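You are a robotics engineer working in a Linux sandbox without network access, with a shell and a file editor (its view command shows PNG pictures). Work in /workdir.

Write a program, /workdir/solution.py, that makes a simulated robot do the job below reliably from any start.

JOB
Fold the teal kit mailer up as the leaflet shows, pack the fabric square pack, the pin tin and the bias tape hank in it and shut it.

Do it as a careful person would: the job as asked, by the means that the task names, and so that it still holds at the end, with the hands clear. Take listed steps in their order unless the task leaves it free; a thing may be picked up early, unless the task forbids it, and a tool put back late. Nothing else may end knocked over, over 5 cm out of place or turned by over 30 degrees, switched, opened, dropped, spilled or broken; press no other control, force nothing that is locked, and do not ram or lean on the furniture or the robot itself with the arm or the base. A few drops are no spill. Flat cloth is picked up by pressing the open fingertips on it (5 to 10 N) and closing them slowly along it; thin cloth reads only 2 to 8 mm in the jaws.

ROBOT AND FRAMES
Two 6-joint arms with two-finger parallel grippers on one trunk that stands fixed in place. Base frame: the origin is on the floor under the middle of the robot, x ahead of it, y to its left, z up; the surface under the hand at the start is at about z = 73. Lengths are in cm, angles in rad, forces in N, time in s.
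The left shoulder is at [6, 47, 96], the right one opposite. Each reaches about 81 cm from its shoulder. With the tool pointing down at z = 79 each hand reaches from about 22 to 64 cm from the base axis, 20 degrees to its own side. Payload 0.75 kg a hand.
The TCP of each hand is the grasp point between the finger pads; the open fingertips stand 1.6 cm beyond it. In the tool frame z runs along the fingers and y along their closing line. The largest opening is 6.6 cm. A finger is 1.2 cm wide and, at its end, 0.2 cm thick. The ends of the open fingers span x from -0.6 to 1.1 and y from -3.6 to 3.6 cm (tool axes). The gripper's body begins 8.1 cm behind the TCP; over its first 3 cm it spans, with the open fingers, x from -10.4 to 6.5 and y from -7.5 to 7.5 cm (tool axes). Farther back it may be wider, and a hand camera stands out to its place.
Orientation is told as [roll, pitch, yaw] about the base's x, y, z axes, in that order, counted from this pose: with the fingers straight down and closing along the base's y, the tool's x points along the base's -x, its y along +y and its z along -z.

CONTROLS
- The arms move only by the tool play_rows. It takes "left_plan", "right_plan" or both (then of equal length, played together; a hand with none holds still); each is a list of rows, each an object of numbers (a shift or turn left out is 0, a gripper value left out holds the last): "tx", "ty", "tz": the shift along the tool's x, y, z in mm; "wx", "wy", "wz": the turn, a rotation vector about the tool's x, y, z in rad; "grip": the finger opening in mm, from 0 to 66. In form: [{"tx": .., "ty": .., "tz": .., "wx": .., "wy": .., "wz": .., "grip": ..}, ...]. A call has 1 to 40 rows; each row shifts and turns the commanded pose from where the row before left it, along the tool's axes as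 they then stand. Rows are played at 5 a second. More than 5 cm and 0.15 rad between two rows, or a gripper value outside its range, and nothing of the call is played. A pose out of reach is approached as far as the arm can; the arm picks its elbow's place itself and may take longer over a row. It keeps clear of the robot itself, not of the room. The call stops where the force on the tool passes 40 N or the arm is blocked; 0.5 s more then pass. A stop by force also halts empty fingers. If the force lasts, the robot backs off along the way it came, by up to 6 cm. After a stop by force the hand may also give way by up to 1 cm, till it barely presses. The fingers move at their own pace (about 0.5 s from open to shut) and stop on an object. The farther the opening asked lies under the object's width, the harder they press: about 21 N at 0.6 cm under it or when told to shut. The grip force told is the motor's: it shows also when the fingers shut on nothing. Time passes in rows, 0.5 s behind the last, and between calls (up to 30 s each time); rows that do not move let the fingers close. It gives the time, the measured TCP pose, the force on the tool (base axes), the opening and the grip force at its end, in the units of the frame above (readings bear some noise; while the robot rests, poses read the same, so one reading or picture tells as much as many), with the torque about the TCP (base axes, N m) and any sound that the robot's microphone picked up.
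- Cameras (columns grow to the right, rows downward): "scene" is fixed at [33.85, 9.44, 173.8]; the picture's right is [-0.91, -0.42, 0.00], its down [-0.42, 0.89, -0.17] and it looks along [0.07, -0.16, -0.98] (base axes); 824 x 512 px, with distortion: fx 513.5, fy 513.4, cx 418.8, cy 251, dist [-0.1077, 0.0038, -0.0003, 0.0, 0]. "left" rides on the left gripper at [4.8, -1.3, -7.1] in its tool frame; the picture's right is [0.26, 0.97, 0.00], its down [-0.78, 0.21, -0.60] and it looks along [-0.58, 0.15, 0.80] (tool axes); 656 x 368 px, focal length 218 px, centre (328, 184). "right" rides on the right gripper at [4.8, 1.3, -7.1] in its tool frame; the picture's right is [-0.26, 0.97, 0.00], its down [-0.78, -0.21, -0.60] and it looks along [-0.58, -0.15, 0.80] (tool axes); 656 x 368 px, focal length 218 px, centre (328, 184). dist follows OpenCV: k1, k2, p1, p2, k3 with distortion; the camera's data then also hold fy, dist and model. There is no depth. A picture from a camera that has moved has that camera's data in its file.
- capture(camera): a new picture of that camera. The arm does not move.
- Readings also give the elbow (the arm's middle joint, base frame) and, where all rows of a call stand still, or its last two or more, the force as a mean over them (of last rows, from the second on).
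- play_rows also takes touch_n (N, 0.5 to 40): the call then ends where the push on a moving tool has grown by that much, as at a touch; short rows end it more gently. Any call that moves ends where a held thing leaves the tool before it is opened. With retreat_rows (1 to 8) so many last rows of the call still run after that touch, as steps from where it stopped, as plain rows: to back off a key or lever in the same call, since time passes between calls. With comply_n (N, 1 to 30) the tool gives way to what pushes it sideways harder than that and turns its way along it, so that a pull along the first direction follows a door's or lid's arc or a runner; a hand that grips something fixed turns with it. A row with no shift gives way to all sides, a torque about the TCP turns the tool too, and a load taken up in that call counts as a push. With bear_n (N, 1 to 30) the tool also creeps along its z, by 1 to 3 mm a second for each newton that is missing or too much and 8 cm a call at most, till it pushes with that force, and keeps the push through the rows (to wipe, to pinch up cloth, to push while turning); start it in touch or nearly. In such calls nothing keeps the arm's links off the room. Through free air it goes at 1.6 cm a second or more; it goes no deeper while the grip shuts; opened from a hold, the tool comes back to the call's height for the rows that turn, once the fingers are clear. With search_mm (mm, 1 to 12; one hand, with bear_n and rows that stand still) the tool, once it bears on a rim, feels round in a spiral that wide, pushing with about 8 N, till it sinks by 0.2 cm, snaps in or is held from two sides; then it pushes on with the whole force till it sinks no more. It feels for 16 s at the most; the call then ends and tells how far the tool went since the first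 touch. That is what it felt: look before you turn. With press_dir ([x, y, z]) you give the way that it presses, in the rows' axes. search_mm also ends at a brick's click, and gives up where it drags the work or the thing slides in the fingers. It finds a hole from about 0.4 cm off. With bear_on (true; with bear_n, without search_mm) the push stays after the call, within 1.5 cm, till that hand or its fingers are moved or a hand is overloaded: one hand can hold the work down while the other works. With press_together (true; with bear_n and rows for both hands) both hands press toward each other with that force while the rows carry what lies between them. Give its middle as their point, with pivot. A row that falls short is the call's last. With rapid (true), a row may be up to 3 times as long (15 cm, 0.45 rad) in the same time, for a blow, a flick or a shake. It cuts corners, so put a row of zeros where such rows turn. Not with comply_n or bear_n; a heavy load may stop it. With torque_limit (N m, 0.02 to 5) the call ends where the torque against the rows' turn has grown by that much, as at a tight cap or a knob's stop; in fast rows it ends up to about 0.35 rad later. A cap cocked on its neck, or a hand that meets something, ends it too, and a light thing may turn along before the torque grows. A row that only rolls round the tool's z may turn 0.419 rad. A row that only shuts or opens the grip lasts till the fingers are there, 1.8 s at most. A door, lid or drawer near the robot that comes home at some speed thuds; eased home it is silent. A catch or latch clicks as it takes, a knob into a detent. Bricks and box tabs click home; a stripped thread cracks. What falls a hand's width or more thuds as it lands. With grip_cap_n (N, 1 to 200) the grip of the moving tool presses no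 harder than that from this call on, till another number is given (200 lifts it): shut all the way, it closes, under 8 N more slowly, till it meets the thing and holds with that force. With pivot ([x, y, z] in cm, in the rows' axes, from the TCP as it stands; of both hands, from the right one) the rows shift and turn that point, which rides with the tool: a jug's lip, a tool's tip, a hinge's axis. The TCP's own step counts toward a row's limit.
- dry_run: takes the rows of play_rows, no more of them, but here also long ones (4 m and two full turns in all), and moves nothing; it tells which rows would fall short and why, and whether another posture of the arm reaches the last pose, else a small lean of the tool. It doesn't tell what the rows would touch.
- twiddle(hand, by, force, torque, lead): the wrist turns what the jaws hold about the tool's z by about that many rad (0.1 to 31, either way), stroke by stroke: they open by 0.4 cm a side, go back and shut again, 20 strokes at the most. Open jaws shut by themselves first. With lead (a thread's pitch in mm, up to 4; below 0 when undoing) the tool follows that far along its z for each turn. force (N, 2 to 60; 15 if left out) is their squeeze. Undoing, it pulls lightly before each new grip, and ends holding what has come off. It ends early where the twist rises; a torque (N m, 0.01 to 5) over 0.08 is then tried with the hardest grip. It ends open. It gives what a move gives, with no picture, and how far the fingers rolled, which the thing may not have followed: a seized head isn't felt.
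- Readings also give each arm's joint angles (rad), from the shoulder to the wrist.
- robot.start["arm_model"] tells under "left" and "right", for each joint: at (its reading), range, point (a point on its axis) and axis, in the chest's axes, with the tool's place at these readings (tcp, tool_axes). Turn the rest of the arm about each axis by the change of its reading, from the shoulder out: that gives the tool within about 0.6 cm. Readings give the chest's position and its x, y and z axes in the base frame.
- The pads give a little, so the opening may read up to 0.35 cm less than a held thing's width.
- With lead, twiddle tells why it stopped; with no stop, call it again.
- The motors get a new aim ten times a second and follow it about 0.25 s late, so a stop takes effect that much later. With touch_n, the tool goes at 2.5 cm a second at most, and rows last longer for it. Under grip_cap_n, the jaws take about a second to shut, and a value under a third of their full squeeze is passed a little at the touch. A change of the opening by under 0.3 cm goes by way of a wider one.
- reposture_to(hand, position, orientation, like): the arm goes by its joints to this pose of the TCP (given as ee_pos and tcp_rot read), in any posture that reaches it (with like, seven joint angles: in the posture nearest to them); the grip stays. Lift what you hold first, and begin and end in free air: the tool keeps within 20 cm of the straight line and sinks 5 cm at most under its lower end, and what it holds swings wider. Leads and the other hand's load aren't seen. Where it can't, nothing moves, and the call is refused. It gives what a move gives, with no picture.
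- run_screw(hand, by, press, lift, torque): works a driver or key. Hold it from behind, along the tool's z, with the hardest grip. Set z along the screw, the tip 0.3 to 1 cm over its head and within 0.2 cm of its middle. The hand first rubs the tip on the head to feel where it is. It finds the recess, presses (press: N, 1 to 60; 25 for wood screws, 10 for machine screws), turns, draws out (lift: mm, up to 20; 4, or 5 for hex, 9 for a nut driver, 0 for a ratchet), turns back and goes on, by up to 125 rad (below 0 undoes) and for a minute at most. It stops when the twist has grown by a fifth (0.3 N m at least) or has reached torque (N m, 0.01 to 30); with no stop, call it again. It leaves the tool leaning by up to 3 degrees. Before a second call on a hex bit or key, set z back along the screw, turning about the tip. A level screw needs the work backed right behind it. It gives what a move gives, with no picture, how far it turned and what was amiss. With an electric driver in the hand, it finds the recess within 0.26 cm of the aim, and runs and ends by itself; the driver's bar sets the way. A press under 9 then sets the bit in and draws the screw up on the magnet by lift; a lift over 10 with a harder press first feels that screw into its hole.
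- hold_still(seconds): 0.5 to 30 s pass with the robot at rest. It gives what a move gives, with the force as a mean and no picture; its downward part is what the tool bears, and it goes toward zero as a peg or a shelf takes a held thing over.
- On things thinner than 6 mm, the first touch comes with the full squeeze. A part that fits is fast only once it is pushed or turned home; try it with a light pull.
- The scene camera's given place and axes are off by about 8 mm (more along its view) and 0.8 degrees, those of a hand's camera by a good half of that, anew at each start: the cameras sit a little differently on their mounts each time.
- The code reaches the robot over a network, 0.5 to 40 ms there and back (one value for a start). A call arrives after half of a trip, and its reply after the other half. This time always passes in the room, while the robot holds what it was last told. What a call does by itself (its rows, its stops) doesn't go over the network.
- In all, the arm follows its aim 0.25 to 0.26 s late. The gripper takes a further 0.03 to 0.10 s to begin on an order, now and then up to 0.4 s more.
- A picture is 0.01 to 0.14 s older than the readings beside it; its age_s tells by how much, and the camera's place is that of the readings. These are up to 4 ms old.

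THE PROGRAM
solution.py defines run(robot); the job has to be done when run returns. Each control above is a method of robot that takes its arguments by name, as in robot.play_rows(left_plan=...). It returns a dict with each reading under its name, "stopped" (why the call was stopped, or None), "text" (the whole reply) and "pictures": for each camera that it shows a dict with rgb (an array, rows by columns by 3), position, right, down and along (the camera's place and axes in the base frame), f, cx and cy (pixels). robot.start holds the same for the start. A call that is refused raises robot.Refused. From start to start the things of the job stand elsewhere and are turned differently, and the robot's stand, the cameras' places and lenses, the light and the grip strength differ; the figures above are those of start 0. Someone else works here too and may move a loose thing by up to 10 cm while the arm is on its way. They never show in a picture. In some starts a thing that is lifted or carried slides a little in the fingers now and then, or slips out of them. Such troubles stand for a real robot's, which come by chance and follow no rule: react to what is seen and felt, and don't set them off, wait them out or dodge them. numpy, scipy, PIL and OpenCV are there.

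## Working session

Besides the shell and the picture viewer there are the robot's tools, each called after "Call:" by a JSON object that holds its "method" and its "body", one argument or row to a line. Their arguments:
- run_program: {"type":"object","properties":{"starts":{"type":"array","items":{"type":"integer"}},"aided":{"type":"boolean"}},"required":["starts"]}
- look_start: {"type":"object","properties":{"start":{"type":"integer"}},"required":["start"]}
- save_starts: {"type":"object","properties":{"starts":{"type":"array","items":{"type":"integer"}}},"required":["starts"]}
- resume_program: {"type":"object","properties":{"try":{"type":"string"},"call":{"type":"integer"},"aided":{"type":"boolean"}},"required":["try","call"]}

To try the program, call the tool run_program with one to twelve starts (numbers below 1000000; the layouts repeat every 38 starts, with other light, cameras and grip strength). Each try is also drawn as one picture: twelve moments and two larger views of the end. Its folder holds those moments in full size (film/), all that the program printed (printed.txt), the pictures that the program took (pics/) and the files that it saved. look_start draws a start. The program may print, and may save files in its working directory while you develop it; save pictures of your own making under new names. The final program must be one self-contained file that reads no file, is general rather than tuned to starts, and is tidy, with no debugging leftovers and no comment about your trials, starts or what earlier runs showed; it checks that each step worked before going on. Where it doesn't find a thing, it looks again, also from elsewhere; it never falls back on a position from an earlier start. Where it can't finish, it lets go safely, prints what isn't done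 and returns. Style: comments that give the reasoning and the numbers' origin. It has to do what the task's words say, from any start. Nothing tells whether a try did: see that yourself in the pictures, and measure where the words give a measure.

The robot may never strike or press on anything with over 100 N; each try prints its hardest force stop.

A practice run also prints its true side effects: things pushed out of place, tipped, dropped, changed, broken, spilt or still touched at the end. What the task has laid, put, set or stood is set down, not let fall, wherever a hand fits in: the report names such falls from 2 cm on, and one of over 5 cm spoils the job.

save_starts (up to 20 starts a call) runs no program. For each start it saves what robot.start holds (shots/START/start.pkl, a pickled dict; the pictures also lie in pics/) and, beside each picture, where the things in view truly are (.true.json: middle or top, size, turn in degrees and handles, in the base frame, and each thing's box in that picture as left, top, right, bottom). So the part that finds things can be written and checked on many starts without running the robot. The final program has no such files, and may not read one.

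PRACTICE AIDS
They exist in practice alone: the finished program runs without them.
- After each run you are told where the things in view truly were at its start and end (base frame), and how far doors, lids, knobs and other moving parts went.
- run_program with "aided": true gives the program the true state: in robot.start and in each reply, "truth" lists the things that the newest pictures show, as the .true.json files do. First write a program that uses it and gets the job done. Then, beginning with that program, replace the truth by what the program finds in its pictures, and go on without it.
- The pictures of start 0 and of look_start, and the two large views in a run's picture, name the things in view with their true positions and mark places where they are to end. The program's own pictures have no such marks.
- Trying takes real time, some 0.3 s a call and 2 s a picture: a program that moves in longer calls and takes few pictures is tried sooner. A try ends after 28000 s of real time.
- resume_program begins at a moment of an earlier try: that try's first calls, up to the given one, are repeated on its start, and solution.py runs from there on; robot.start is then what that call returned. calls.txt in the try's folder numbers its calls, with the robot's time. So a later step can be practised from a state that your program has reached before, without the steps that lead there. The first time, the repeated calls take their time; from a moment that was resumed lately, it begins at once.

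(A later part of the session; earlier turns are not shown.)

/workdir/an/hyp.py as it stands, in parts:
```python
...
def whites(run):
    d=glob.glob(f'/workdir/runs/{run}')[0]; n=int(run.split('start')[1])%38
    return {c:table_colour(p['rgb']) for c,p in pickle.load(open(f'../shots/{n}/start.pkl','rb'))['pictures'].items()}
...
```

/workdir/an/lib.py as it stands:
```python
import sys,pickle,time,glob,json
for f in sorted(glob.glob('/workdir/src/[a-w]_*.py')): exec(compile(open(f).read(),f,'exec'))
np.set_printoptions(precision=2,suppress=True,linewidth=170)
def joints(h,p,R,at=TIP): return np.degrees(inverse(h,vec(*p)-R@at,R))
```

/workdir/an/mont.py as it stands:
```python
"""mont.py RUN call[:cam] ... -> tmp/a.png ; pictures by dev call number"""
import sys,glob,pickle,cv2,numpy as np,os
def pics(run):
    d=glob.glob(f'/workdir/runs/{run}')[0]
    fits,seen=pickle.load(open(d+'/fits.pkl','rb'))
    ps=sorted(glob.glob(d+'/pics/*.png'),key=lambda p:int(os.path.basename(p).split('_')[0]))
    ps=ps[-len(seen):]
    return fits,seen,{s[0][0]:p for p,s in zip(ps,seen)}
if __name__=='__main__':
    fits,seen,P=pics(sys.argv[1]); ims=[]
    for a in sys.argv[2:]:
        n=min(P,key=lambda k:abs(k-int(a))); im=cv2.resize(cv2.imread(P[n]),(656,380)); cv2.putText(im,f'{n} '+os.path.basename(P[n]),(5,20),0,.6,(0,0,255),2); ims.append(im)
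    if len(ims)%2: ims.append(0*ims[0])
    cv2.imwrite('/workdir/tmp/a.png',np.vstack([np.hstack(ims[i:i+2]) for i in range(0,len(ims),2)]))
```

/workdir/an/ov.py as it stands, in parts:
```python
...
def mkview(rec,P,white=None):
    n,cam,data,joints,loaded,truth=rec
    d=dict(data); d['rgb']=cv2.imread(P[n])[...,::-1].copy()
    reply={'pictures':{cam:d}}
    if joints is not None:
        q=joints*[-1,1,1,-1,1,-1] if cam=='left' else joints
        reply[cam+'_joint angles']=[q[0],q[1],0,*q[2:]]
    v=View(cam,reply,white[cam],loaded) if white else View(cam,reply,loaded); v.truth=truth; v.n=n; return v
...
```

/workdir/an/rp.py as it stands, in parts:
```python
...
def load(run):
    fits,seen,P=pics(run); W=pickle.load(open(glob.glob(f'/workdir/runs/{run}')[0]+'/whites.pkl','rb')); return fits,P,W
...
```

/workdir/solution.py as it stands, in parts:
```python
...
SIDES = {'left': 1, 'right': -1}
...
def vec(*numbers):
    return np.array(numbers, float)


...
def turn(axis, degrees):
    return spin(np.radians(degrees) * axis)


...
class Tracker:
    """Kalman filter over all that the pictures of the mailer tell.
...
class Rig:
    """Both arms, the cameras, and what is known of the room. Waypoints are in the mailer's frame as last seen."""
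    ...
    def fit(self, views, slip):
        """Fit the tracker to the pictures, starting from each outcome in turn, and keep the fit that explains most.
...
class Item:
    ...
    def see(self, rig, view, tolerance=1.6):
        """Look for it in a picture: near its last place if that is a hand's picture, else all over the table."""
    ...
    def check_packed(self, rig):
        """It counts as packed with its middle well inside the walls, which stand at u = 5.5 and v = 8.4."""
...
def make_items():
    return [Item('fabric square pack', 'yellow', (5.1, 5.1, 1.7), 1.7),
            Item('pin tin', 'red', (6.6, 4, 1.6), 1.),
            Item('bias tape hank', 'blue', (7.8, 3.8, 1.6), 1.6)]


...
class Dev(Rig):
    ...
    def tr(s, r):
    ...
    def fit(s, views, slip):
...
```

```bash
cd /workdir/an; cat ov.py | head -n 20; cat > spans.py <<'EOF'
from rp import *
import os
for d in sorted(glob.glob('/workdir/runs/084*')):
    run=os.path.basename(d); fits,seen,P=pics(run); W=pickle.load(open(d+'/whites.pkl','rb'))
    last=[s for s in seen if s[2].startswith('pack:1711')]
    o=run[4:]+': '
    for (rec,state,who),item in zip(last,make_items()):
        rig=Rig.__new__(Rig); rig.tracker=T=Tracker(); rig.things={}; rig.wary=False; rig.outcomes=[]; rig.arms={s:type('A',(),{'load':0})() for s in SIDES}
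        f=[f for f in fits if f[0][-1][0]<rec[0]]; nxt=[f for f in fits if f[0][-1][0]>rec[0]][0]
        T.state=state.copy(); T.cov=nxt[2].astype(float)+1e-7*np.eye(len(state)); T.free=np.diag(T.cov)[T.CREASES:]>.011
        v=mkview(rec,P,W); tr=v.truth; b=tr.get('box')
        if b is None or item.name not in tr: o+='? '; continue
        tv=((tr[item.name][:2]-b[:2])@turn(Z,b[2])[:2,:2])[1]
        o+=f'true {tv:.2f} '
        for k in (0,1):
            if k: rig.fit([v],.3)
            item.place=vec(*tr[item.name][:2],0)
            if item.see(rig,v,2.5): item.check_packed(rig); o+=f'{np.mean(item.span)-tv:+.2f}/{np.ptp(item.span)-item.size[1]:.1f} '
        o+='| '
    print(o)
EOF
grep -n "item.see(rig, rig.view(side), 2.5)" ../runs/084_start117/solution.py; python spans.py
```

```text
"""ov.py RUN call... : pictures of the fit ending at that call, with the truth's outline (yellow) and the fitted (red)"""
from lib import *
from mont import pics
import glob
def mkview(rec,P,white=None):
    n,cam,data,joints,loaded,truth=rec
    d=dict(data); d['rgb']=cv2.imread(P[n])[...,::-1].copy()
    reply={'pictures':{cam:d}}
    if joints is not None:
        q=joints*[-1,1,1,-1,1,-1] if cam=='left' else joints
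        reply[cam+'_joint angles']=[q[0],q[1],0,*q[2:]]
    v=View(cam,reply,white[cam],loaded) if white else View(cam,reply,loaded); v.truth=truth; v.n=n; return v
def draw(im,T,v,state,col):
    pose=T.camera(v,state)[:2]
    for c in T.outlines(state):
        px,dp=v.pixels(pose,np.linspace(c,np.roll(c,1,0),40).reshape(-1,3))
        for p in px[dp>1]:
            if abs(p).max()<3000: im[max(0,min(im.shape[0]-1,int(p[1]+.5))),max(0,min(im.shape[1]-1,int(p[0]+.5)))]=col
if __name__=='__main__':
    fits,seen,P=pics(sys.argv[1]); ims=[]
1636:        if not item.see(rig, rig.view(side), 2.5):
1711:    if item.see(rig, rig.view(side), 2.5):
start117: true 4.57 +0.01/0.1 +0.04/0.1 | true -0.94 +0.01/0.0 -0.02/0.1 | true -4.77 -0.20/0.3 -0.31/0.4 | 
start119: true 4.57 +0.26/0.2 +0.02/0.2 | true -0.76 +0.11/0.2 -0.05/0.2 | true -5.55 -0.23/0.6 +0.14/0.8 | 
start121: true 4.48 +0.10/0.1 +0.01/0.2 | true -1.12 +0.11/0.0 -0.02/0.0 | true -5.37 -0.45/0.3 +0.05/0.5 | 
start124: true 3.82 +0.78/0.3 +0.19/0.3 | true -1.24 +0.35/0.1 -0.04/0.2 | true -5.61 -0.03/0.3 +0.17/0.8 | 
start128: true 3.82 +0.47/0.0 +0.12/0.1 | true -1.28 +0.04/0.1 -0.14/0.1 | 
start130: true 4.30 +0.15/0.1 +0.03/0.2 | true -1.09 +0.31/0.0 -0.06/0.1 | true -5.54 -0.03/0.0 +0.25/0.6 | 
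start133: true 3.79 +0.73/0.3 +0.10/0.3 | true -1.54 +0.83/0.2 -0.02/0.2 | true -5.66 -0.19/0.7 +0.14/1.0 | 
start137: true 4.36 +0.26/0.1 +0.03/0.3 | true -0.85 +0.21/0.1 -0.07/0.1 | true -5.18 -0.33/0.3 +0.12/0.3 | 
start138: true 4.37 +0.14/0.1 +0.04/0.2 | true -1.44 +1.17/0.1 +0.10/0.2 | true -4.63 -0.06/0.4 +0.24/0.8 | 
start141: true 4.23 +0.39/0.2 +0.05/0.2 | true -0.86 +0.11/0.0 -0.12/0.0 | true -4.79 -0.36/0.5 +0.17/0.4 | 
start143: true 4.53 +0.40/0.0 +0.10/0.2 | true -0.61 +0.08/0.1 -0.08/0.2 | true -4.92 -0.17/0.2 +0.12/0.7 | 
start148: true 4.40 +0.17/0.2 +0.09/0.3 | true -0.94 +0.10/0.1 -0.03/0.1 | true -5.37 -0.08/0.3 +0.14/0.5 | 
```

```bash
cd /workdir; wc -l src/*; cat src/i_pack.py
```

```text
   132 src/a_geom.py
   101 src/b_model.py
   289 src/c_vision.py
   110 src/d_arms.py
   196 src/e_plan.py
   182 src/f_rig.py
   192 src/g_hands.py
   315 src/h_fold.py
   197 src/i_pack.py
   143 src/j_shut.py
   132 src/k_main.py
   103 src/x_dev.py
  2092 total
# ---------------------------------------------------------------- packing

TABLE_MIDDLE, TABLE_HALF = vec(45, -12, TABLE_Z), (38, 62)  # the part of the room that is searched
FLOOR = .35      # the tray's floor and the mailer's base lie about this high over the table
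GRASP = .3       # how far over that floor the fingertips take an item: low, as the items are only 1.6 cm high


@dataclass
class Item:
    name: str
    colour: str
    size: tuple          # length, width and height
    level: float         # the height at which its colour shows: the tin's sides are red too
    place: tuple = None  # x, y and yaw of its length, as last seen
    packed: bool = False
    span: tuple = None   # once it is packed, from where to where it lies across the mailer

    def spot(self, tracker, view, frame, half, cell):
        """The patch of its colour that is most like it in size: how far off that is, and x, y and yaw in the frame."""
        found = [(np.inf, None)]
        for points in tracker.patches(view, view.masks[self.colour], frame, half, cell, .6 * self.size[0] - 1):
            if len(points) * cell ** 2 > 3:  # the hank's two blue ends together cover 12 cm2
                middle, (a, b), yaw = cv2.minAreaRect(np.float32(points))
                miss = abs(max(a, b) - self.size[0]) + abs(min(a, b) - self.size[1])
                found.append((miss, vec(*middle, yaw + 90 * (a < b))))
        return min(found, key=lambda k: k[0])

    def see(self, rig, view, tolerance=1.6):
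        """Look for it in a picture: near its last place if that is a hand's picture, else all over the table."""
        near = view.name in SIDES and self.place is not None
        middle, half = (vec(*self.place[:2], TABLE_Z), (16, 16)) if near else (TABLE_MIDDLE, TABLE_HALF)
        miss, place = self.spot(rig.tracker, view, (middle + (FLOOR + self.level) * Z, np.eye(3)), half, .1 if near else .15)
        if miss < tolerance:
            self.place = place + (*middle[:2], 0)
            rig.things[self.name] = Block.around(self.corners(), 0, 0, 2.1, loose=True)
        return miss < tolerance

    def corners(self):
        half = vec(*self.size[:2], 0) / 2
        return put(self.place[None], half * [(1, 1, 0), (1, -1, 0), (-1, -1, 0), (-1, 1, 0)])[0]

    def check_packed(self, rig):
        """It counts as packed with its middle well inside the walls, which stand at u = 5.5 and v = 8.4."""
        origin, basis = rig.tracker.frame()
        u, v, _ = ((self.corners() - origin) @ basis).T
        self.packed, self.span = abs(u.mean()) < 4 and abs(v.mean()) < 7, (v.min(), v.max())
        if self.packed:
            del rig.things[self.name]


def find(rig, item):
    for number, view in enumerate(rig.lookouts()):
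        if item.see(rig, view, 1.6 + .5 * number):  # one that is half hidden, or lies on its side, does in the end
            return
        item.place = None
    raise Setback(f'the {item.name} is not to be seen')


def map_room(rig, view, items):
    """Mark what else stands on the table, from a picture of the scene camera."""
    tracker, frame = rig.tracker, (TABLE_MIDDLE, np.eye(3))
    if all([item.see(rig, view) for item in items if not item.packed]) and not any(item.packed for item in items):
        # The tray is of clear plastic and hardly shows. Its rim runs 2.6 cm outside the items.
        rig.things['tray'] = Block.around(np.vstack([item.corners() for item in items]), 2.6, 0, 1.3, loose=True)
    yellow = tracker.patches(view, view.masks['yellow'], frame, TABLE_HALF, .4, .4)
    for number, points in enumerate(points for points in yellow if len(points) * .4 ** 2 > 80):
        rig.things[f'envelope {number}'] = Block.around(points + TABLE_MIDDLE[:2], .3, 0, 3.6, loose=True)  # with its flap
    # Teal that lies wholly beyond the blank is printed on the leaflet, from 5 cm over its foot on. It leans far back.
    placed = tracker.placed()
    teal = [np.c_[points, np.zeros(len(points))] + TABLE_MIDDLE
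            for points in tracker.patches(view, view.votes > 0, frame, TABLE_HALF, .4, .4)]
    printed = [points for points in teal if len(points) > 60 and points[:, 0].min() > tracker.pose()[0] + 20
               and panel_distances(placed, points).min() > 3]
    if printed and 'leaflet' not in rig.things:
        (x, right, _), left = np.vstack(printed).min(0), np.vstack(printed)[:, 1].max()
        for name, foot, height in (('leaflet', x - 5, 4), ('leaflet top', x + 2, 16)):
            rig.things[name] = Block((foot + 20, (left + right) / 2, TABLE_Z), (20, (left - right) / 2 + 6, height))


def choose_grasp(rig, item, sides):
    """The hand and waypoint (base frame) that take an item across its width, and the hand's lean along it.
    In the mailer the hand must lean about 16 degrees toward its mount, so it best takes the item that way too.
    Leaning across lifts one fingertip, so little of that is allowed. The right hand spares sliding the mailer."""
    opening, options = min(OPEN, item.size[1] + 1.9), []
    quarters = range(0, 360, 90 if item.size[0] == item.size[1] else 180)
    blocks, placed = [block for name, block in rig.things.items() if name != item.name], rig.tracker.placed()
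    for side, quarter, lean, across in product(sides, quarters, range(1, 37, 5), range(-10, 11, 5)):
        axes = turn(Z, item.place[2] + quarter) @ attitude(0, lean, across)
        way = Way((*item.place[:2], TABLE_Z + FLOOR + GRASP + .35 * opening * sind(abs(across))), axes, opening)
        body = arm_spheres(side, way.tcp(), axes, opening)
        body = body[body[:, 5] == 0]
        lack = max(overreach(side, way.tcp(), axes).max() + .5, (body[:, 3] - clearance(blocks, body[:, :3])).max() + 1, 0)
        hindered = max((body[:, 3] + 1 - panel_distances(placed, body[:, :3])).max(), 0)
        options.append((lack + .2 * hindered + .02 * abs(lean - 16) + .05 * abs(across) + .7 * (side == 'left'), side, way, lean))
    return min(options, key=lambda option: option[0])[1:]


def slot_way(item, items, lean):
    """Where to set an item down, and how far to the right of that to lower it, clear of its neighbour.
    The items go side by side from the left, a finger's thickness apart, and leave 1 cm along the walls for the
    wings. The camera is toward the lid. Near a side wall the hand leans to the middle, as the fingers thicken."""
    half = item.size[1] / 2
    limit = 7.1 - half
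    places = np.arange(limit, -limit - .05, -.1)
    costs = -.1 * places
    for low, high in (other.span for other in items if other.packed):
        costs += np.maximum(np.minimum(places - low, high - places) + half + .5, 0)
    v = places[costs.argmin()]
    across = np.interp(v, (-limit, 2 - limit, limit - 2, limit), (-14, 0, 0, 14))
    axes = turn(Z, 180) @ attitude(0, np.clip(lean, 12, 22), across)
    return Way((.8, v, CARD + GRASP + .1 + half * sind(abs(across))), axes, SHUT), np.clip(v + limit + .3, 0, .9)


def pick(rig, side, item, way, lean):
    """Take an item, aiming by the hand's own camera. Returns the grasp that was used and its lean."""
    for _ in range(4):
        rig.reach(side, rig.local(drawn_back(way, 6)))
        before = item.place
        if not item.see(rig, rig.view(side), 2.5):
            raise Setback(f'the {item.name} is not where it was')
        _, way, lean = choose_grasp(rig, item, [side])
        if np.linalg.norm((item.place - before)[:2]) < 1.2 and rig.wrist_turn(side, rig.local(way))[1] < .3:
            break
    rig.move(side, drawn_back(way, 4), drawn_back(way, 2.2), frame=BASE, step=1.5, free=True)
    rig.move(side, way, frame=BASE, step=.7)
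    rig.move(side, *[way.but(grip=SHUT)] * 4, frame=BASE)
    if not 1 < rig.width(side) < item.size[1] + .8:
        raise Setback(f'the {side} hand has no hold of the {item.name}')
    del rig.things[item.name]
    rig.arms[side].load = item.size[0] / 2
    return way, lean


def slid(rig, side, item, lean):
    """The item's middle in the tool's frame. It may have slid along the pads."""
    tcp, axes = rig.arms[side].pose()
    basis = axes @ attitude(0, lean).T
    miss, place = item.spot(rig.tracker, rig.view(side), (tcp + axes @ TIP + (item.level - GRASP) * basis[:, 2], basis), (7, 5), .08)
    return TIP + (axes.T @ basis[:, 0] * place[0] if miss < 1.5 else 0)


def set_down(rig, side, down, aside):
    """Lower an item its last 2 cm. The fit is tight, so a finger may come to bear on the neighbour. The hand then
    stops short, by less than the items' height, and opening the jaws shoves the neighbour aside."""
    with suppress(Setback):
        for way in (shifted(down, 0, -aside, 1.1), shifted(down, 0, -aside, .4), down.but(push=-2 * Z)):
            rig.move(side, way, step=.4)
            if rig.arms[side].error()[2] > .9:
                break


def pack(rig, item, items):
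    """Carry one item from wherever it lies into the mailer and set it down on the base."""
    release(rig)
    find(rig, item)
    item.check_packed(rig)
    if item.packed:
        return
    side, way, lean = choose_grasp(rig, item, SIDES)
    body = arm_spheres(side, way.tcp(), way.axes, way.grip)[:-3]
    down = slot_way(item, items, lean)[0]
    arrange(rig, [(side, down), (side, shifted(down, 0, 0, 9))], blocks=[Block.around(body, 3, 5, 30)])
    release(rig)
    way, lean = pick(rig, side, item, way, lean)
    arm, width = rig.arms[side], rig.width(side)
    # Round the lid, whose wings stand out to v = 13.6, and in over the walls, which are 6.75 high.
    (down, aside), (u, v, _) = slot_way(item, items, lean), rig.where(side)[0]
    via = [vec(along, np.sign(v) * out, 10) for along, out in ((14, 22), (4, 23), (-2, 17)) if along < u]

    def check_held():
        if rig.width(side) < width - 1:
            raise Setback(f'the {item.name} has slipped out')

    try:
        rig.move(side, shifted(way.but(grip=SHUT), 0, 0, 6), frame=BASE, step=1.5, free=True)
        check_held()
        rig.reach(side, shifted(down, -.8, -aside, 9), via=via)
        check_held()
        rig.look('scene', side)
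        down = down.but(at=slid(rig, side, item, lean))
        rig.move(side, shifted(down, 0, -aside, 7.5), shifted(down, 0, -aside, 2.2), step=1.2, free=True)
        set_down(rig, side, down, aside)
    except Setback:
        if rig.width(side) > width - 1:  # still held: put it back
            rig.move(side, Way((*rig.where(side)[0][:2], 10)))
            rig.reach(side, rig.local(shifted(way.but(grip=SHUT), 0, 0, 6)), via=via[::-1])
            rig.move(side, way.but(grip=SHUT), frame=BASE, step=1)
        raise
    finally:
        arm.load = 0.
    loose = Way(*rig.where(side), width + .8)  # barely open, not to shove the neighbour
    rig.move(side, *[loose] * 4, drawn_back(loose, 2), shifted(loose, -.8, -.25 * down.point[1], 9), step=1, free=True)
    item.place = vec(*(arm.pose()[0][:2]), 0)
    if item.see(rig, rig.view(side), 2.5):
        item.check_packed(rig)
```

```bash
cd /workdir; cat src/j_shut.py src/k_main.py src/x_dev.py
```

```text
# ---------------------------------------------------------------- shutting the lid

HALF_DOWN = 50  # at this angle of the lid its wings are inside the side walls, and the tuck flap is still free
AJAR = 26       # where it springs back to from there; under 20 degrees the wings would jump out again


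def over_wing(rig, side, wing, lid, grip=SHUT, back=0.):
    """A wing pinched from its far edge. As it turns in, the hand leans, so that the two hands' rails stay apart.
    The hand follows the lid till it is 28 degrees from level, which is as far as the wrist goes."""
    s, folds = SIDES[side], {'lid': lid, f'{side} wing': wing}
    lean = np.interp(wing, (50, 95), (0, 10))
    point, axes = spot(rig, f'{side} wing', (19, s * 11.6, -max(grip - 1, 0) / 2), folds)
    local = turn(Y, lean) @ turn(Z, s * min(20, 62 - lid)) @ np.array([[0, 0, -1.], [s, 0, 0], [0, -s, 0]])
    return drawn_back(Way(point, axes @ local, grip, finger(s, max(grip, CARD + 2 * sind(lean)))), back)


def beside_tuck(rig, lid, tuck, grip=SHUT, out=0.):
    """The tuck flap pinched from the right."""
    point, axes = spot(rig, 'tuck', (26.7, -6.4 - out, CARD / 2), {'lid': lid, 'tuck': tuck})
    return Way(point, axes @ turn(Z, -10) @ np.array([[1., 0, 0], [0, 0, 1], [0, -1, 0]]), grip)


def astride(rig, lid, tuck, depth, room):
    """One fingertip this deep down the tuck flap's outer face, the other with this much room over the lid."""
    folds, grip = {'lid': lid, 'tuck': tuck}, 5.4
    front, axes = spot(rig, 'tuck', (23.05 + depth, -1, 0), folds)
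    rear = np.array([spot(rig, 'lid', (u, -1, -room), folds)[0] for u in np.arange(16, 23, .1)]) - front
    rear = rear[np.abs(np.linalg.norm(rear, axis=1) - grip).argmin()]
    lean = max(18, np.degrees(np.arctan2(rear[2], rear[0])))
    return Way(front, attitude(90, -lean, -8), grip, finger(1, grip),
               np.interp(tuck, (50, 90), (0, 3)) * axes[:, 2] - 3 * (room == 0) * Z)


def on_top(rig, lid, lean, press=0, gap=0):
    """The rear fingertip on the middle of the lid."""
    return Way(spot(rig, 'lid', (17.8, -1, -gap), {'lid': lid})[0], attitude(90, -lean, -8), WIDE, finger(-1, WIDE), -press * Z)


def turn_wings_in(rig):
    """Each hand turns a wing in, and both bring the lid half down. It springs back part of the way, but by
    then the side walls have caught the wings' slanting edges, and they steer them from there on."""
    def both(*rows):
        rig.play({side: [over_wing(rig, side, *row) for row in rows] for side in SIDES}, step=1.2)

    angle = rig.tracker.angle
    tuck_ways = (beside_tuck(rig, AJAR, 0, 3, 8), beside_tuck(rig, 58, 0), beside_tuck(rig, 45, 97),
                 astride(rig, 47, 53, 4.3, .7), astride(rig, 50, 112, 3.8, .3), astride(rig, 71, 104, 3, 0), on_top(rig, 90, -6))
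    wing_rows = ((0, 0, 4, 3), (45, 0), (94, 0), (94, 42), (92, HALF_DOWN), (82, AJAR, 2.2, 5))
    if angle('lid') < 12:  # any lower, the lid is in the way of a hand that takes the front wall
        arrange(rig, [('left', hold_way(rig, 'left', 'rim')), *(('right', way) for way in tuck_ways),
                      *((side, over_wing(rig, side, *row)) for side in SIDES for row in wing_rows)])
    release(rig)
    for side in SIDES:
        rig.reach(side, over_wing(rig, side, angle(f'{side} wing'), angle('lid'), 4, 6), make_room=side == 'left')
        rig.look(side)
    lid, wings = angle('lid'), {side: angle(f'{side} wing') for side in SIDES}
    rig.play({side: [over_wing(rig, side, wings[side], lid, *row) for row in ((4, 5), (4,), (2,), (), ())]
              for side in SIDES}, step=1.2)
    for side in SIDES:
        check_pinch(rig, side, 'wing')
    both(*((wing, lid) for wing in between(max(wings.values()) + 10, 94, 12)))
    foresee(rig, *({'lid': rest, 'left wing': left, 'right wing': right}
                   for rest, left, right in ((AJAR, 84, 84), (AJAR, 53, 84), (AJAR, 84, 53), (6, 55, 55))))
    for lid in between(lid, HALF_DOWN, 10)[1:]:
        both((94 if lid < HALF_DOWN else 92, lid))
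    rig.wait(25)
    both((91, 42), (90, 35), (88, AJAR + 3), *[(85, AJAR + 2, 2.2)] * 6)
    both((82, AJAR + 2, 2.2, 5))
    rig.look('scene', *SIDES, slip=1.5)  # the wings spring out against the fingers, which may make the mailer jump


def check_rim(rig):
    """Fingertips that slip off the rim sink by over 1 cm, as the arm is pushing down."""
    if rig.where('left', meant=False)[0][2] < 5.9:
        raise Setback('the left hand has slipped off the rim')


def bend_tuck(rig):
    """Pinch the tuck flap from the side, set the lid's crease so that the lid stays half down, and overbend the flap."""
    angle, way = rig.tracker.angle, partial(beside_tuck, rig)
    rig.park('right')
    hold(rig, {'left': 'rim'})
    rig.reach('right', way(angle('lid'), angle('tuck'), 3, 10), way(angle('lid'), angle('tuck'), 3, 4))
    rig.outcomes = [{'tuck': angle('tuck') + knock} for knock in (0, 20, 40)]  # only this side view would show a knock
    rig.look('right')
    lid, tuck = angle('lid'), angle('tuck')
    rig.move('right', way(lid, tuck, 3, 2), free=True)
    check_rim(rig)
    # The jaws close a little farther down, since pulling the lid back could let a wing jump out.
    lower = np.clip(45, lid, lid + 7)
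    foresee(rig, {'lid': 47, 'tuck': 54, 'left wing': 89, 'right wing': 89}, *({f'{side} wing': 53} for side in SIDES))
    rig.move('right', way(lid, tuck, 3), *(way(lower, tuck, grip) for grip in (3, 1.5, SHUT, SHUT, SHUT)), step=1.2)
    check_pinch(rig, 'right', 'tuck flap')
    rig.move('right', *(way(lid, tuck) for lid in between(lower, 58, 5)), step=1)  # beyond 58 degrees it would stay too low
    rig.wait(5)
    check_rim(rig)
    rig.move('right', *(way(lid, max(tuck, least)) for lid, least in ((53, 12), (48, 25), (46, 40), (45, 55))), step=1.2)
    rig.move('right', *(way(45, bent) for bent in (70, 85, 97)), step=1.2)
    rig.wait(5)
    rig.move('right', way(46, 80), way(47, 56), *[way(47, 52, 1.5)] * 5, way(47, 52, 1.5, 4), way(47, 52, 4.5, 11),
             step=1.2, free=True)
    rig.look('right')


def tuck_in(rig):
    """Astride the lid's edge, one fingertip folds the tuck flap under while the other steers the lid down behind
    the front wall. Then that fingertip presses the lid home, where the flap's friction keeps it."""
    angle, way = rig.tracker.angle, partial(astride, rig)
    hold(rig, {'left': 'rim'})
    if angle('lid') < 64:
        start = drawn_back(way(angle('lid'), angle('tuck'), 4.3, .7), 3)
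        rig.travel('right', shifted(start, 0, -18, 2), start)
        rig.look('right')
        lid, tuck = angle('lid'), angle('tuck')
        foresee(rig, {'lid': 70, 'tuck': 99}, {'lid': 70, 'tuck': 35})
        for row in ((lid, tuck, 4.3, .7), (lid, max(tuck, 66), 4.3, .7), (lid + 1, 81, 4.2, .7), (lid + 2, 97, 4, .6),
                    (lid + 3, 112, 3.8, .3), (max(56, lid + 4), 113, 3.5, 0), (max(61, lid + 5), 112, 3.3, 0),
                    (66, 109, 3.1, 0), (71, 104, 3, 0)):
            check_rim(rig)
            rig.move('right', way(*row), step=1.2)
    else:
        rig.reach('right', on_top(rig, angle('lid'), 15, gap=3))
    rig.outcomes = [{'lid': 90, 'tuck': 88}, {'lid': 76, 'tuck': 98}, {'lid': 74, 'tuck': 30}, {'lid': 50, 'tuck': 55}]
    rig.creep('right', [on_top(rig, *row) for row in ((71, 15, 3), (73, 5, 3), (78, -3, 3), (84, -6, 4), (90, -6, 6), (90, -6, 12))])
    rig.wait(10)
    felt = 90 - np.degrees((rig.where('right', finger(-1, WIDE), meant=False)[0][2] - 6.6) / 5.8)
    rig.move('right', on_top(rig, 90, -6, gap=4), Way((-7, -12, 16), attitude(70, 0, -25), WIDE), free=True)
    rig.look('scene', 'right', 'left')
    # The pictures show whether the lid has sprung up again. Its last 10 degrees the fingertip's height tells better.
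    if angle('lid') > 79:
        rig.tracker.expect({'lid': felt}, 2)


def shut(rig):
    angle = rig.tracker.angle
    if min(angle('left wing'), angle('right wing')) < 70 and angle('lid') < 36:
        turn_wings_in(rig)
    elif angle('tuck') < 45:
        bend_tuck(rig)
    else:
        tuck_in(rig)


# ---------------------------------------------------------------- the job

TRIES = 10


def find_mailer(rig):
    for view in rig.lookouts():
        for _ in range(2):  # the silhouette of upright panels changes with the place
            rig.tracker.search_pose(view, np.arange(-80, 61, 4))
        if rig.fit([view], 0):
            return
    raise Setback('the mailer is not to be seen')


def calibrate(rig):
    """Each hand views the flat blank from four unlike attitudes, which tells the tracker its joints' errors."""
    middle = rig.tracker.frame()[0]
    for side, s in SIDES.items():
        for offset, (yaw, du, dv) in (((2, 12, 11), (0, 0, 35)), ((6, 10, 7), (70, 0, 10)),
                                      ((4, 14, 6), (-80, -10, 35)), ((3, 14, 6), (0, 15, 0))):
            way = Way(middle + vec(*offset) * (1, s, 1), attitude(s * yaw, du, s * dv), OPEN)
            while overreach(side, way.tcp(), way.axes)[-1] > -.5:
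                way = shifted(way, *unit((shoulder(side) - way.point) * (1, 1, 0)))
            rig.travel(side, rig.local(way))
            rig.look(side, slip=0)
        rig.park(side)


def survey(rig, items):
    find_mailer(rig)
    rig.nearest = max(24, rig.tracker.pose()[0] - 7.5)  # the table's edge leaves that much room in front of the blank
    calibrate(rig)
    map_room(rig, rig.view('scene'), items)
    rig.calibrated = True


def back_off(rig):
    """Open both hands and draw them back along their fingers."""
    for side in sorted(SIDES, key=lambda side: rig.arms[side].hold is not None):
        try:
            rig.arms[side].relax()
            rig.move(side, Way(rig.where(side)[0]), grip_cap_n=200)
            let_go(rig, side)
        except Setback:  # the way back is barred, so go up
            with suppress(Setback):
                rig.move(side, Way(rig.where(side)[0] + 6 * Z, grip=4.))


def recover(rig, items):
    """After a setback, find everything anew. If the mailer hasn't moved, a doubt about its place was groundless."""
    before, rig.wary = rig.tracker.pose(), True
    if rig.outcomes:  # the move may have been cut short half-way
        rig.outcomes.append({name: (angle + rig.tracker.angle(name)) / 2 for name, angle in rig.outcomes[0].items()})
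    back_off(rig)
    find_mailer(rig)
    rig.wary = np.abs(rig.tracker.pose() - before) @ (1, 1, .2) > 1.5
    map_room(rig, rig.view('scene'), items)


def job(rig, items):
    """The steps in the leaflet's order: what each is for, how to tell that it is done, and how to do it.
    The inner walls are eased up first, while there is room beside them; they would later lie under the ears."""
    def bent(name, least):
        return lambda: rig.tracker.angle(name) > least

    def folded(side):
        roll = Roll(rig, side)
        return [(f'raise the {side} flap', bent(f'{side} outer', 35), roll.raise_flap),
                (f'crease the {side} flap', bent(f'{side} top', 35), roll.crease),
                (f'lock the {side} wall', bent(f'{side} inner', 95), roll.close)]

    def lifted(name, least=26):
        return f'lift the {name} panel', bent(name, least), partial(lift, rig, name)

    return [('find the mailer', lambda: rig.calibrated, partial(survey, rig, items)),
            lifted('left inner'), lifted('right inner'), lifted('right wing', 22),
            ('lift the back wall', bent('back', 22), partial(swing_lid, rig, 78, 5)),
            lifted('front', 30),
            ('stand the back wall up', bent('back', 76), partial(swing_lid, rig, 146, 20)),
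            ('stand the front wall up', bent('front', 77), partial(stand_front_wall, rig)),
            *((f'fold the {side} {wall} ear in', bent(f'{side} {wall} ear', 55), partial(fold_ear, rig, side, wall))
              for side in SIDES for wall in ('back', 'front')),
            *folded('right'), *folded('left'),
            *((f'pack the {item.name}', lambda item=item: item.packed, partial(pack, rig, item, items)) for item in items),
            ('shut the lid', lambda: bent('lid', 84)() and bent('tuck', 70)(), partial(shut, rig))]


def attempt(rig, items, done, action):
    """Try one step till it is seen to be done. Returns whether it is."""
    upset = False
    for _ in range(TRIES):
        try:
            if upset:
                recover(rig, items)
            upset = False
            if not done():
                action()
            if done():
                rig.wary = True
                return True
        except (Setback, rig.robot.Refused) as setback:
            print('Setback:', setback)
            upset = True
    return False


def make_items():
    return [Item('fabric square pack', 'yellow', (5.1, 5.1, 1.7), 1.7),
            Item('pin tin', 'red', (6.6, 4, 1.6), 1.),
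            Item('bias tape hank', 'blue', (7.8, 3.8, 1.6), 1.6)]


def finish(rig):
    for side in SIDES:
        try:
            release(rig)
            rig.park(side)
        except (Setback, rig.robot.Refused):
            back_off(rig)


def run(robot):
    rig, items = Rig(robot), make_items()
    steps = job(rig, items)
    for number, (_, done, action) in enumerate(steps):
        if not attempt(rig, items, done, action):
            back_off(rig)
            print('Not done:', '; '.join(step[0] for step in steps[number:]))
            break
    else:
        print('The mailer is folded, packed and shut.')
    finish(rig)


# ================= development only
import pickle, base64, zlib, sys, time, traceback
np.set_printoptions(precision=2, suppress=True, linewidth=200)
LOG = open('log.txt', 'w')
def log(*a): print(*a, file=LOG, flush=True)
def abbr(n): return ''.join(w[0] for w in n.split()).upper()
def short(n): return n.replace('teal kit mailer', '').strip().replace('lid wing', 'wing').replace('outer wall', 'outer').replace('inner wall', 'inner').replace('wall top', 'top').replace(' wall', '').replace('tuck flap', 'tuck')
def fm(v, n=1): return ','.join(f'{k:.{n}f}' for k in v)
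def caller():
    f = sys._getframe(2)
    while f.f_code.co_name in ('move', 'creep', 'play', 'send', 'both', 'look', 'fit', 'view', '<listcomp>', 'travel', 'reach'): f = f.f_back
    return f'{f.f_code.co_name}:{f.f_lineno}'
class Counter:
    def __init__(s, robot): s.r = robot; s.n = 0; s.start = robot.start; s.Refused = robot.Refused
    def __getattr__(s, k):
        def f(**kw):
            r = getattr(s.r, k)(**kw); s.n += 1; return r
        return f
class Dev(Rig):
    def __init__(s, robot):
        robot.start.setdefault('pictures', {}); super().__init__(Counter(robot)); s.last_tr = {}; s.fits = []; s.saved = {}; s.flags = []; s.seen = []
    def save(s, number, items):
        d = (s.robot.n, number, s.tracker.state, s.tracker.cov.astype(np.float32), {h: {k: v for k, v in a.__dict__.items() if k not in ('tracker', 'grasp')} for h, a in s.arms.items()},
             {k: b.__dict__ for k, b in s.things.items()}, {k: getattr(s, k) for k in ('nearest', 'outcomes', 'calibrated', 'wary', 'clicks', 'whites')} | {'free': s.tracker.free}, [(i.place, i.packed, i.span) for i in items])
        s.saved[s.robot.n] = (s.reply['t'], base64.b64encode(zlib.compress(pickle.dumps(d))).decode())
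    def load(s, text, items):
        s.robot.n, number, s.tracker.state, cov, arms, things, extra, its = pickle.loads(zlib.decompress(base64.b64decode(text)))
        s.tracker.cov = cov.astype(float) + 1e-7 * np.eye(len(cov))
        for h in SIDES: s.arms[h].__dict__.update(arms[h])
        for k, d in things.items(): s.things[k] = Block((0, 0, 0), (0, 0, 0)); s.things[k].__dict__.update(d)
        s.__dict__.update(extra); s.tracker.free = extra.get('free', s.tracker.free)
        for h, a in s.arms.items():
            if a.hold and a.grasp is None: k, a.hold = a.hold, None; a.grasp = hold_way(s, h, k); a.hold = k
        for i, k in zip(items, its): i.place, i.packed, i.span = (*k, (0, 0))[:3]
        return number
    def dump(s):
        pickle.dump(s.saved, open('marks.pkl', 'wb')); pickle.dump((s.fits, s.seen), open('fits.pkl', 'wb')); pickle.dump(s.whites, open('whites.pkl', 'wb'))
    def truth(s, r):
        o = {}
        for t in r.get('truth') or []:
            n = short(t['name'])
            if 'now' in t: o[n] = t['now']
            elif n == '': o['box'] = vec(*t['centre'][:2], (t['yaw'] + 270) % 360 - 180, t['centre'][2] - 73.1, t['tilt'])
            elif n in ('pin tin', 'bias tape hank', 'fabric square pack'): o[n] = vec(*t['centre'], t['yaw'], t['tilt'])
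        return o
    def tr(s, r):
        o = ''
        for n, x in s.truth(r).items():
            d = np.abs(x - s.last_tr.get(n, 0))
            if n == 'box':
                if (d * [1, 1, .15, 1, .15]).max() > .16: o += f'|{fm(x)}| '; s.last_tr[n] = x
            elif np.ndim(x):
                if (d * [1, 1, 1, .1, .1]).max() > .3: o += f'{abbr(n)}<{fm(x)}> '; s.last_tr[n] = x
            elif d > 1.5: o += f'{abbr(n)}={x:.0f} '; s.last_tr[n] = x
        return o
    def take(s, r):
        super().take(r)
        s.notes = [l[:140] for l in r['text'].split('\n') if not any(k in l for k in ('ee_pos', 'tcp_rot', 'ft_force', 'moment', 'grip_w', 'finger_f', 'joint angles', 'joints allow', 'elbow:', 'chest', 'mean force', 'stops so far')) and not l.startswith('t: ')]
        s.pending = getattr(s, 'pending', []) + s.notes
        return r
    def play(s, paths, *a, **kw):
        try: super().play(paths, *a, **kw)
        finally:
            r = s.reply; B = s.tracker.frame()[1]; notes, s.pending = getattr(s, 'pending', []), []
            for h, w in paths.items():
                log(s.robot.n, caller(), h[0], fm(s.where(h, w[-1].at, False)[0]), 'e', fm(B.T @ s.arms[h].error()), 'F', fm(B.T @ vec(*r[h + '_ft_force']), 0), f"g{r[h + '_grip_width']:.2f}", *(['H', fm(B.T @ vec(*r[OTHER[h] + '_ft_force']), 0)] if s.arms[OTHER[h]].push.any() else []), *notes, s.tr(r))
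                if any('reach' in n for n in notes): s.flags.append(f'{s.robot.n}reach')
                notes = []
    def view(s, cam):
        r = s.robot.capture(camera=cam); v = View(cam, {**s.reply, **r}, s.whites[cam], cam in SIDES and s.arms[cam].push.any())
        v.n, v.truth = s.robot.n, s.truth(r); v.rec = (v.n, cam, {k: x for k, x in v.data.items() if k != 'rgb'}, v.joints, v.loaded, v.truth)
        s.seen.append((v.rec, s.tracker.state.copy(), caller())); return v
    def fit(s, views, slip):
        T = s.tracker; outcomes = s.outcomes; s.fits.append(([v.rec for v in views], T.state.copy(), T.cov.astype(np.float32), outcomes, slip, caller()))
        ok = super().fit(views, slip); tr = {}
        for v in views: tr.update(v.truth)
        off = {p.name: T.angle(p.name) - tr[p.name] for p in PANELS[1:] if p.name in tr and abs(T.angle(p.name) - tr[p.name]) > 3}
        e = T.pose() - tr['box'][:3] if 'box' in tr else np.zeros(3)
        log(s.robot.n, caller(), 'LOOK', *[v.name[0] + '(%.2f,%.2f)' % T.agreement(v) for v in views], 'ok' if ok else 'MISPLACED', fm(T.pose()), 'err', fm(e), *[f'{abbr(n)}:{T.angle(n):.0f}/{tr[n]:.0f}' for n in off], *[f'[{abbr(n)}={T.angle(n):.0f}]' for n in (outcomes or [{}])[0]], s.tr({'truth': None}))
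        if CHEAT and ok:
            for n, d in off.items():
                if abs(d) > CHEAT: T.expect({n: tr[n]}, 2); s.flags.append(f'{s.robot.n}{abbr(n)}{d:+.0f}')
        if ok and np.abs(e[:2]).max() > 1.3: s.flags.append(f'{s.robot.n}pose{fm(e)}')
        return ok
_attempt = attempt
def run(robot):
    rig, items = Dev(robot), make_items(); first = 0
    for t, text in CHECKPOINTS:
        if abs(t - robot.start['t']) < .3 and t > 0: first = rig.load(text, items)
    steps = job(rig, items); line = ''
    try:
        for number, (name, done, action) in list(enumerate(steps))[first:LAST]:
            rig.save(number, items); log('==', name, 'call', rig.robot.n, 't', rig.reply['t']); count = [0]
            def counted(): count[0] += 1; log('-- try', count[0], 'call', rig.robot.n); rig.save(number, items); action()
            ok = attempt(rig, items, done, counted)
            line += f" {number}{'x%d' % count[0] if count[0] != 1 else ''}{'(' + ' '.join(rig.flags[:4]) + ')' if rig.flags else ''}"; rig.flags = []
            if not ok: back_off(rig); line += ' NOT DONE ' + name; break
        else: rig.save(number + 1, items); line += ' DONE'
        finish(rig)
    except Exception: line += traceback.format_exc()[-600:]
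    finally: rig.dump(); print(line)
```

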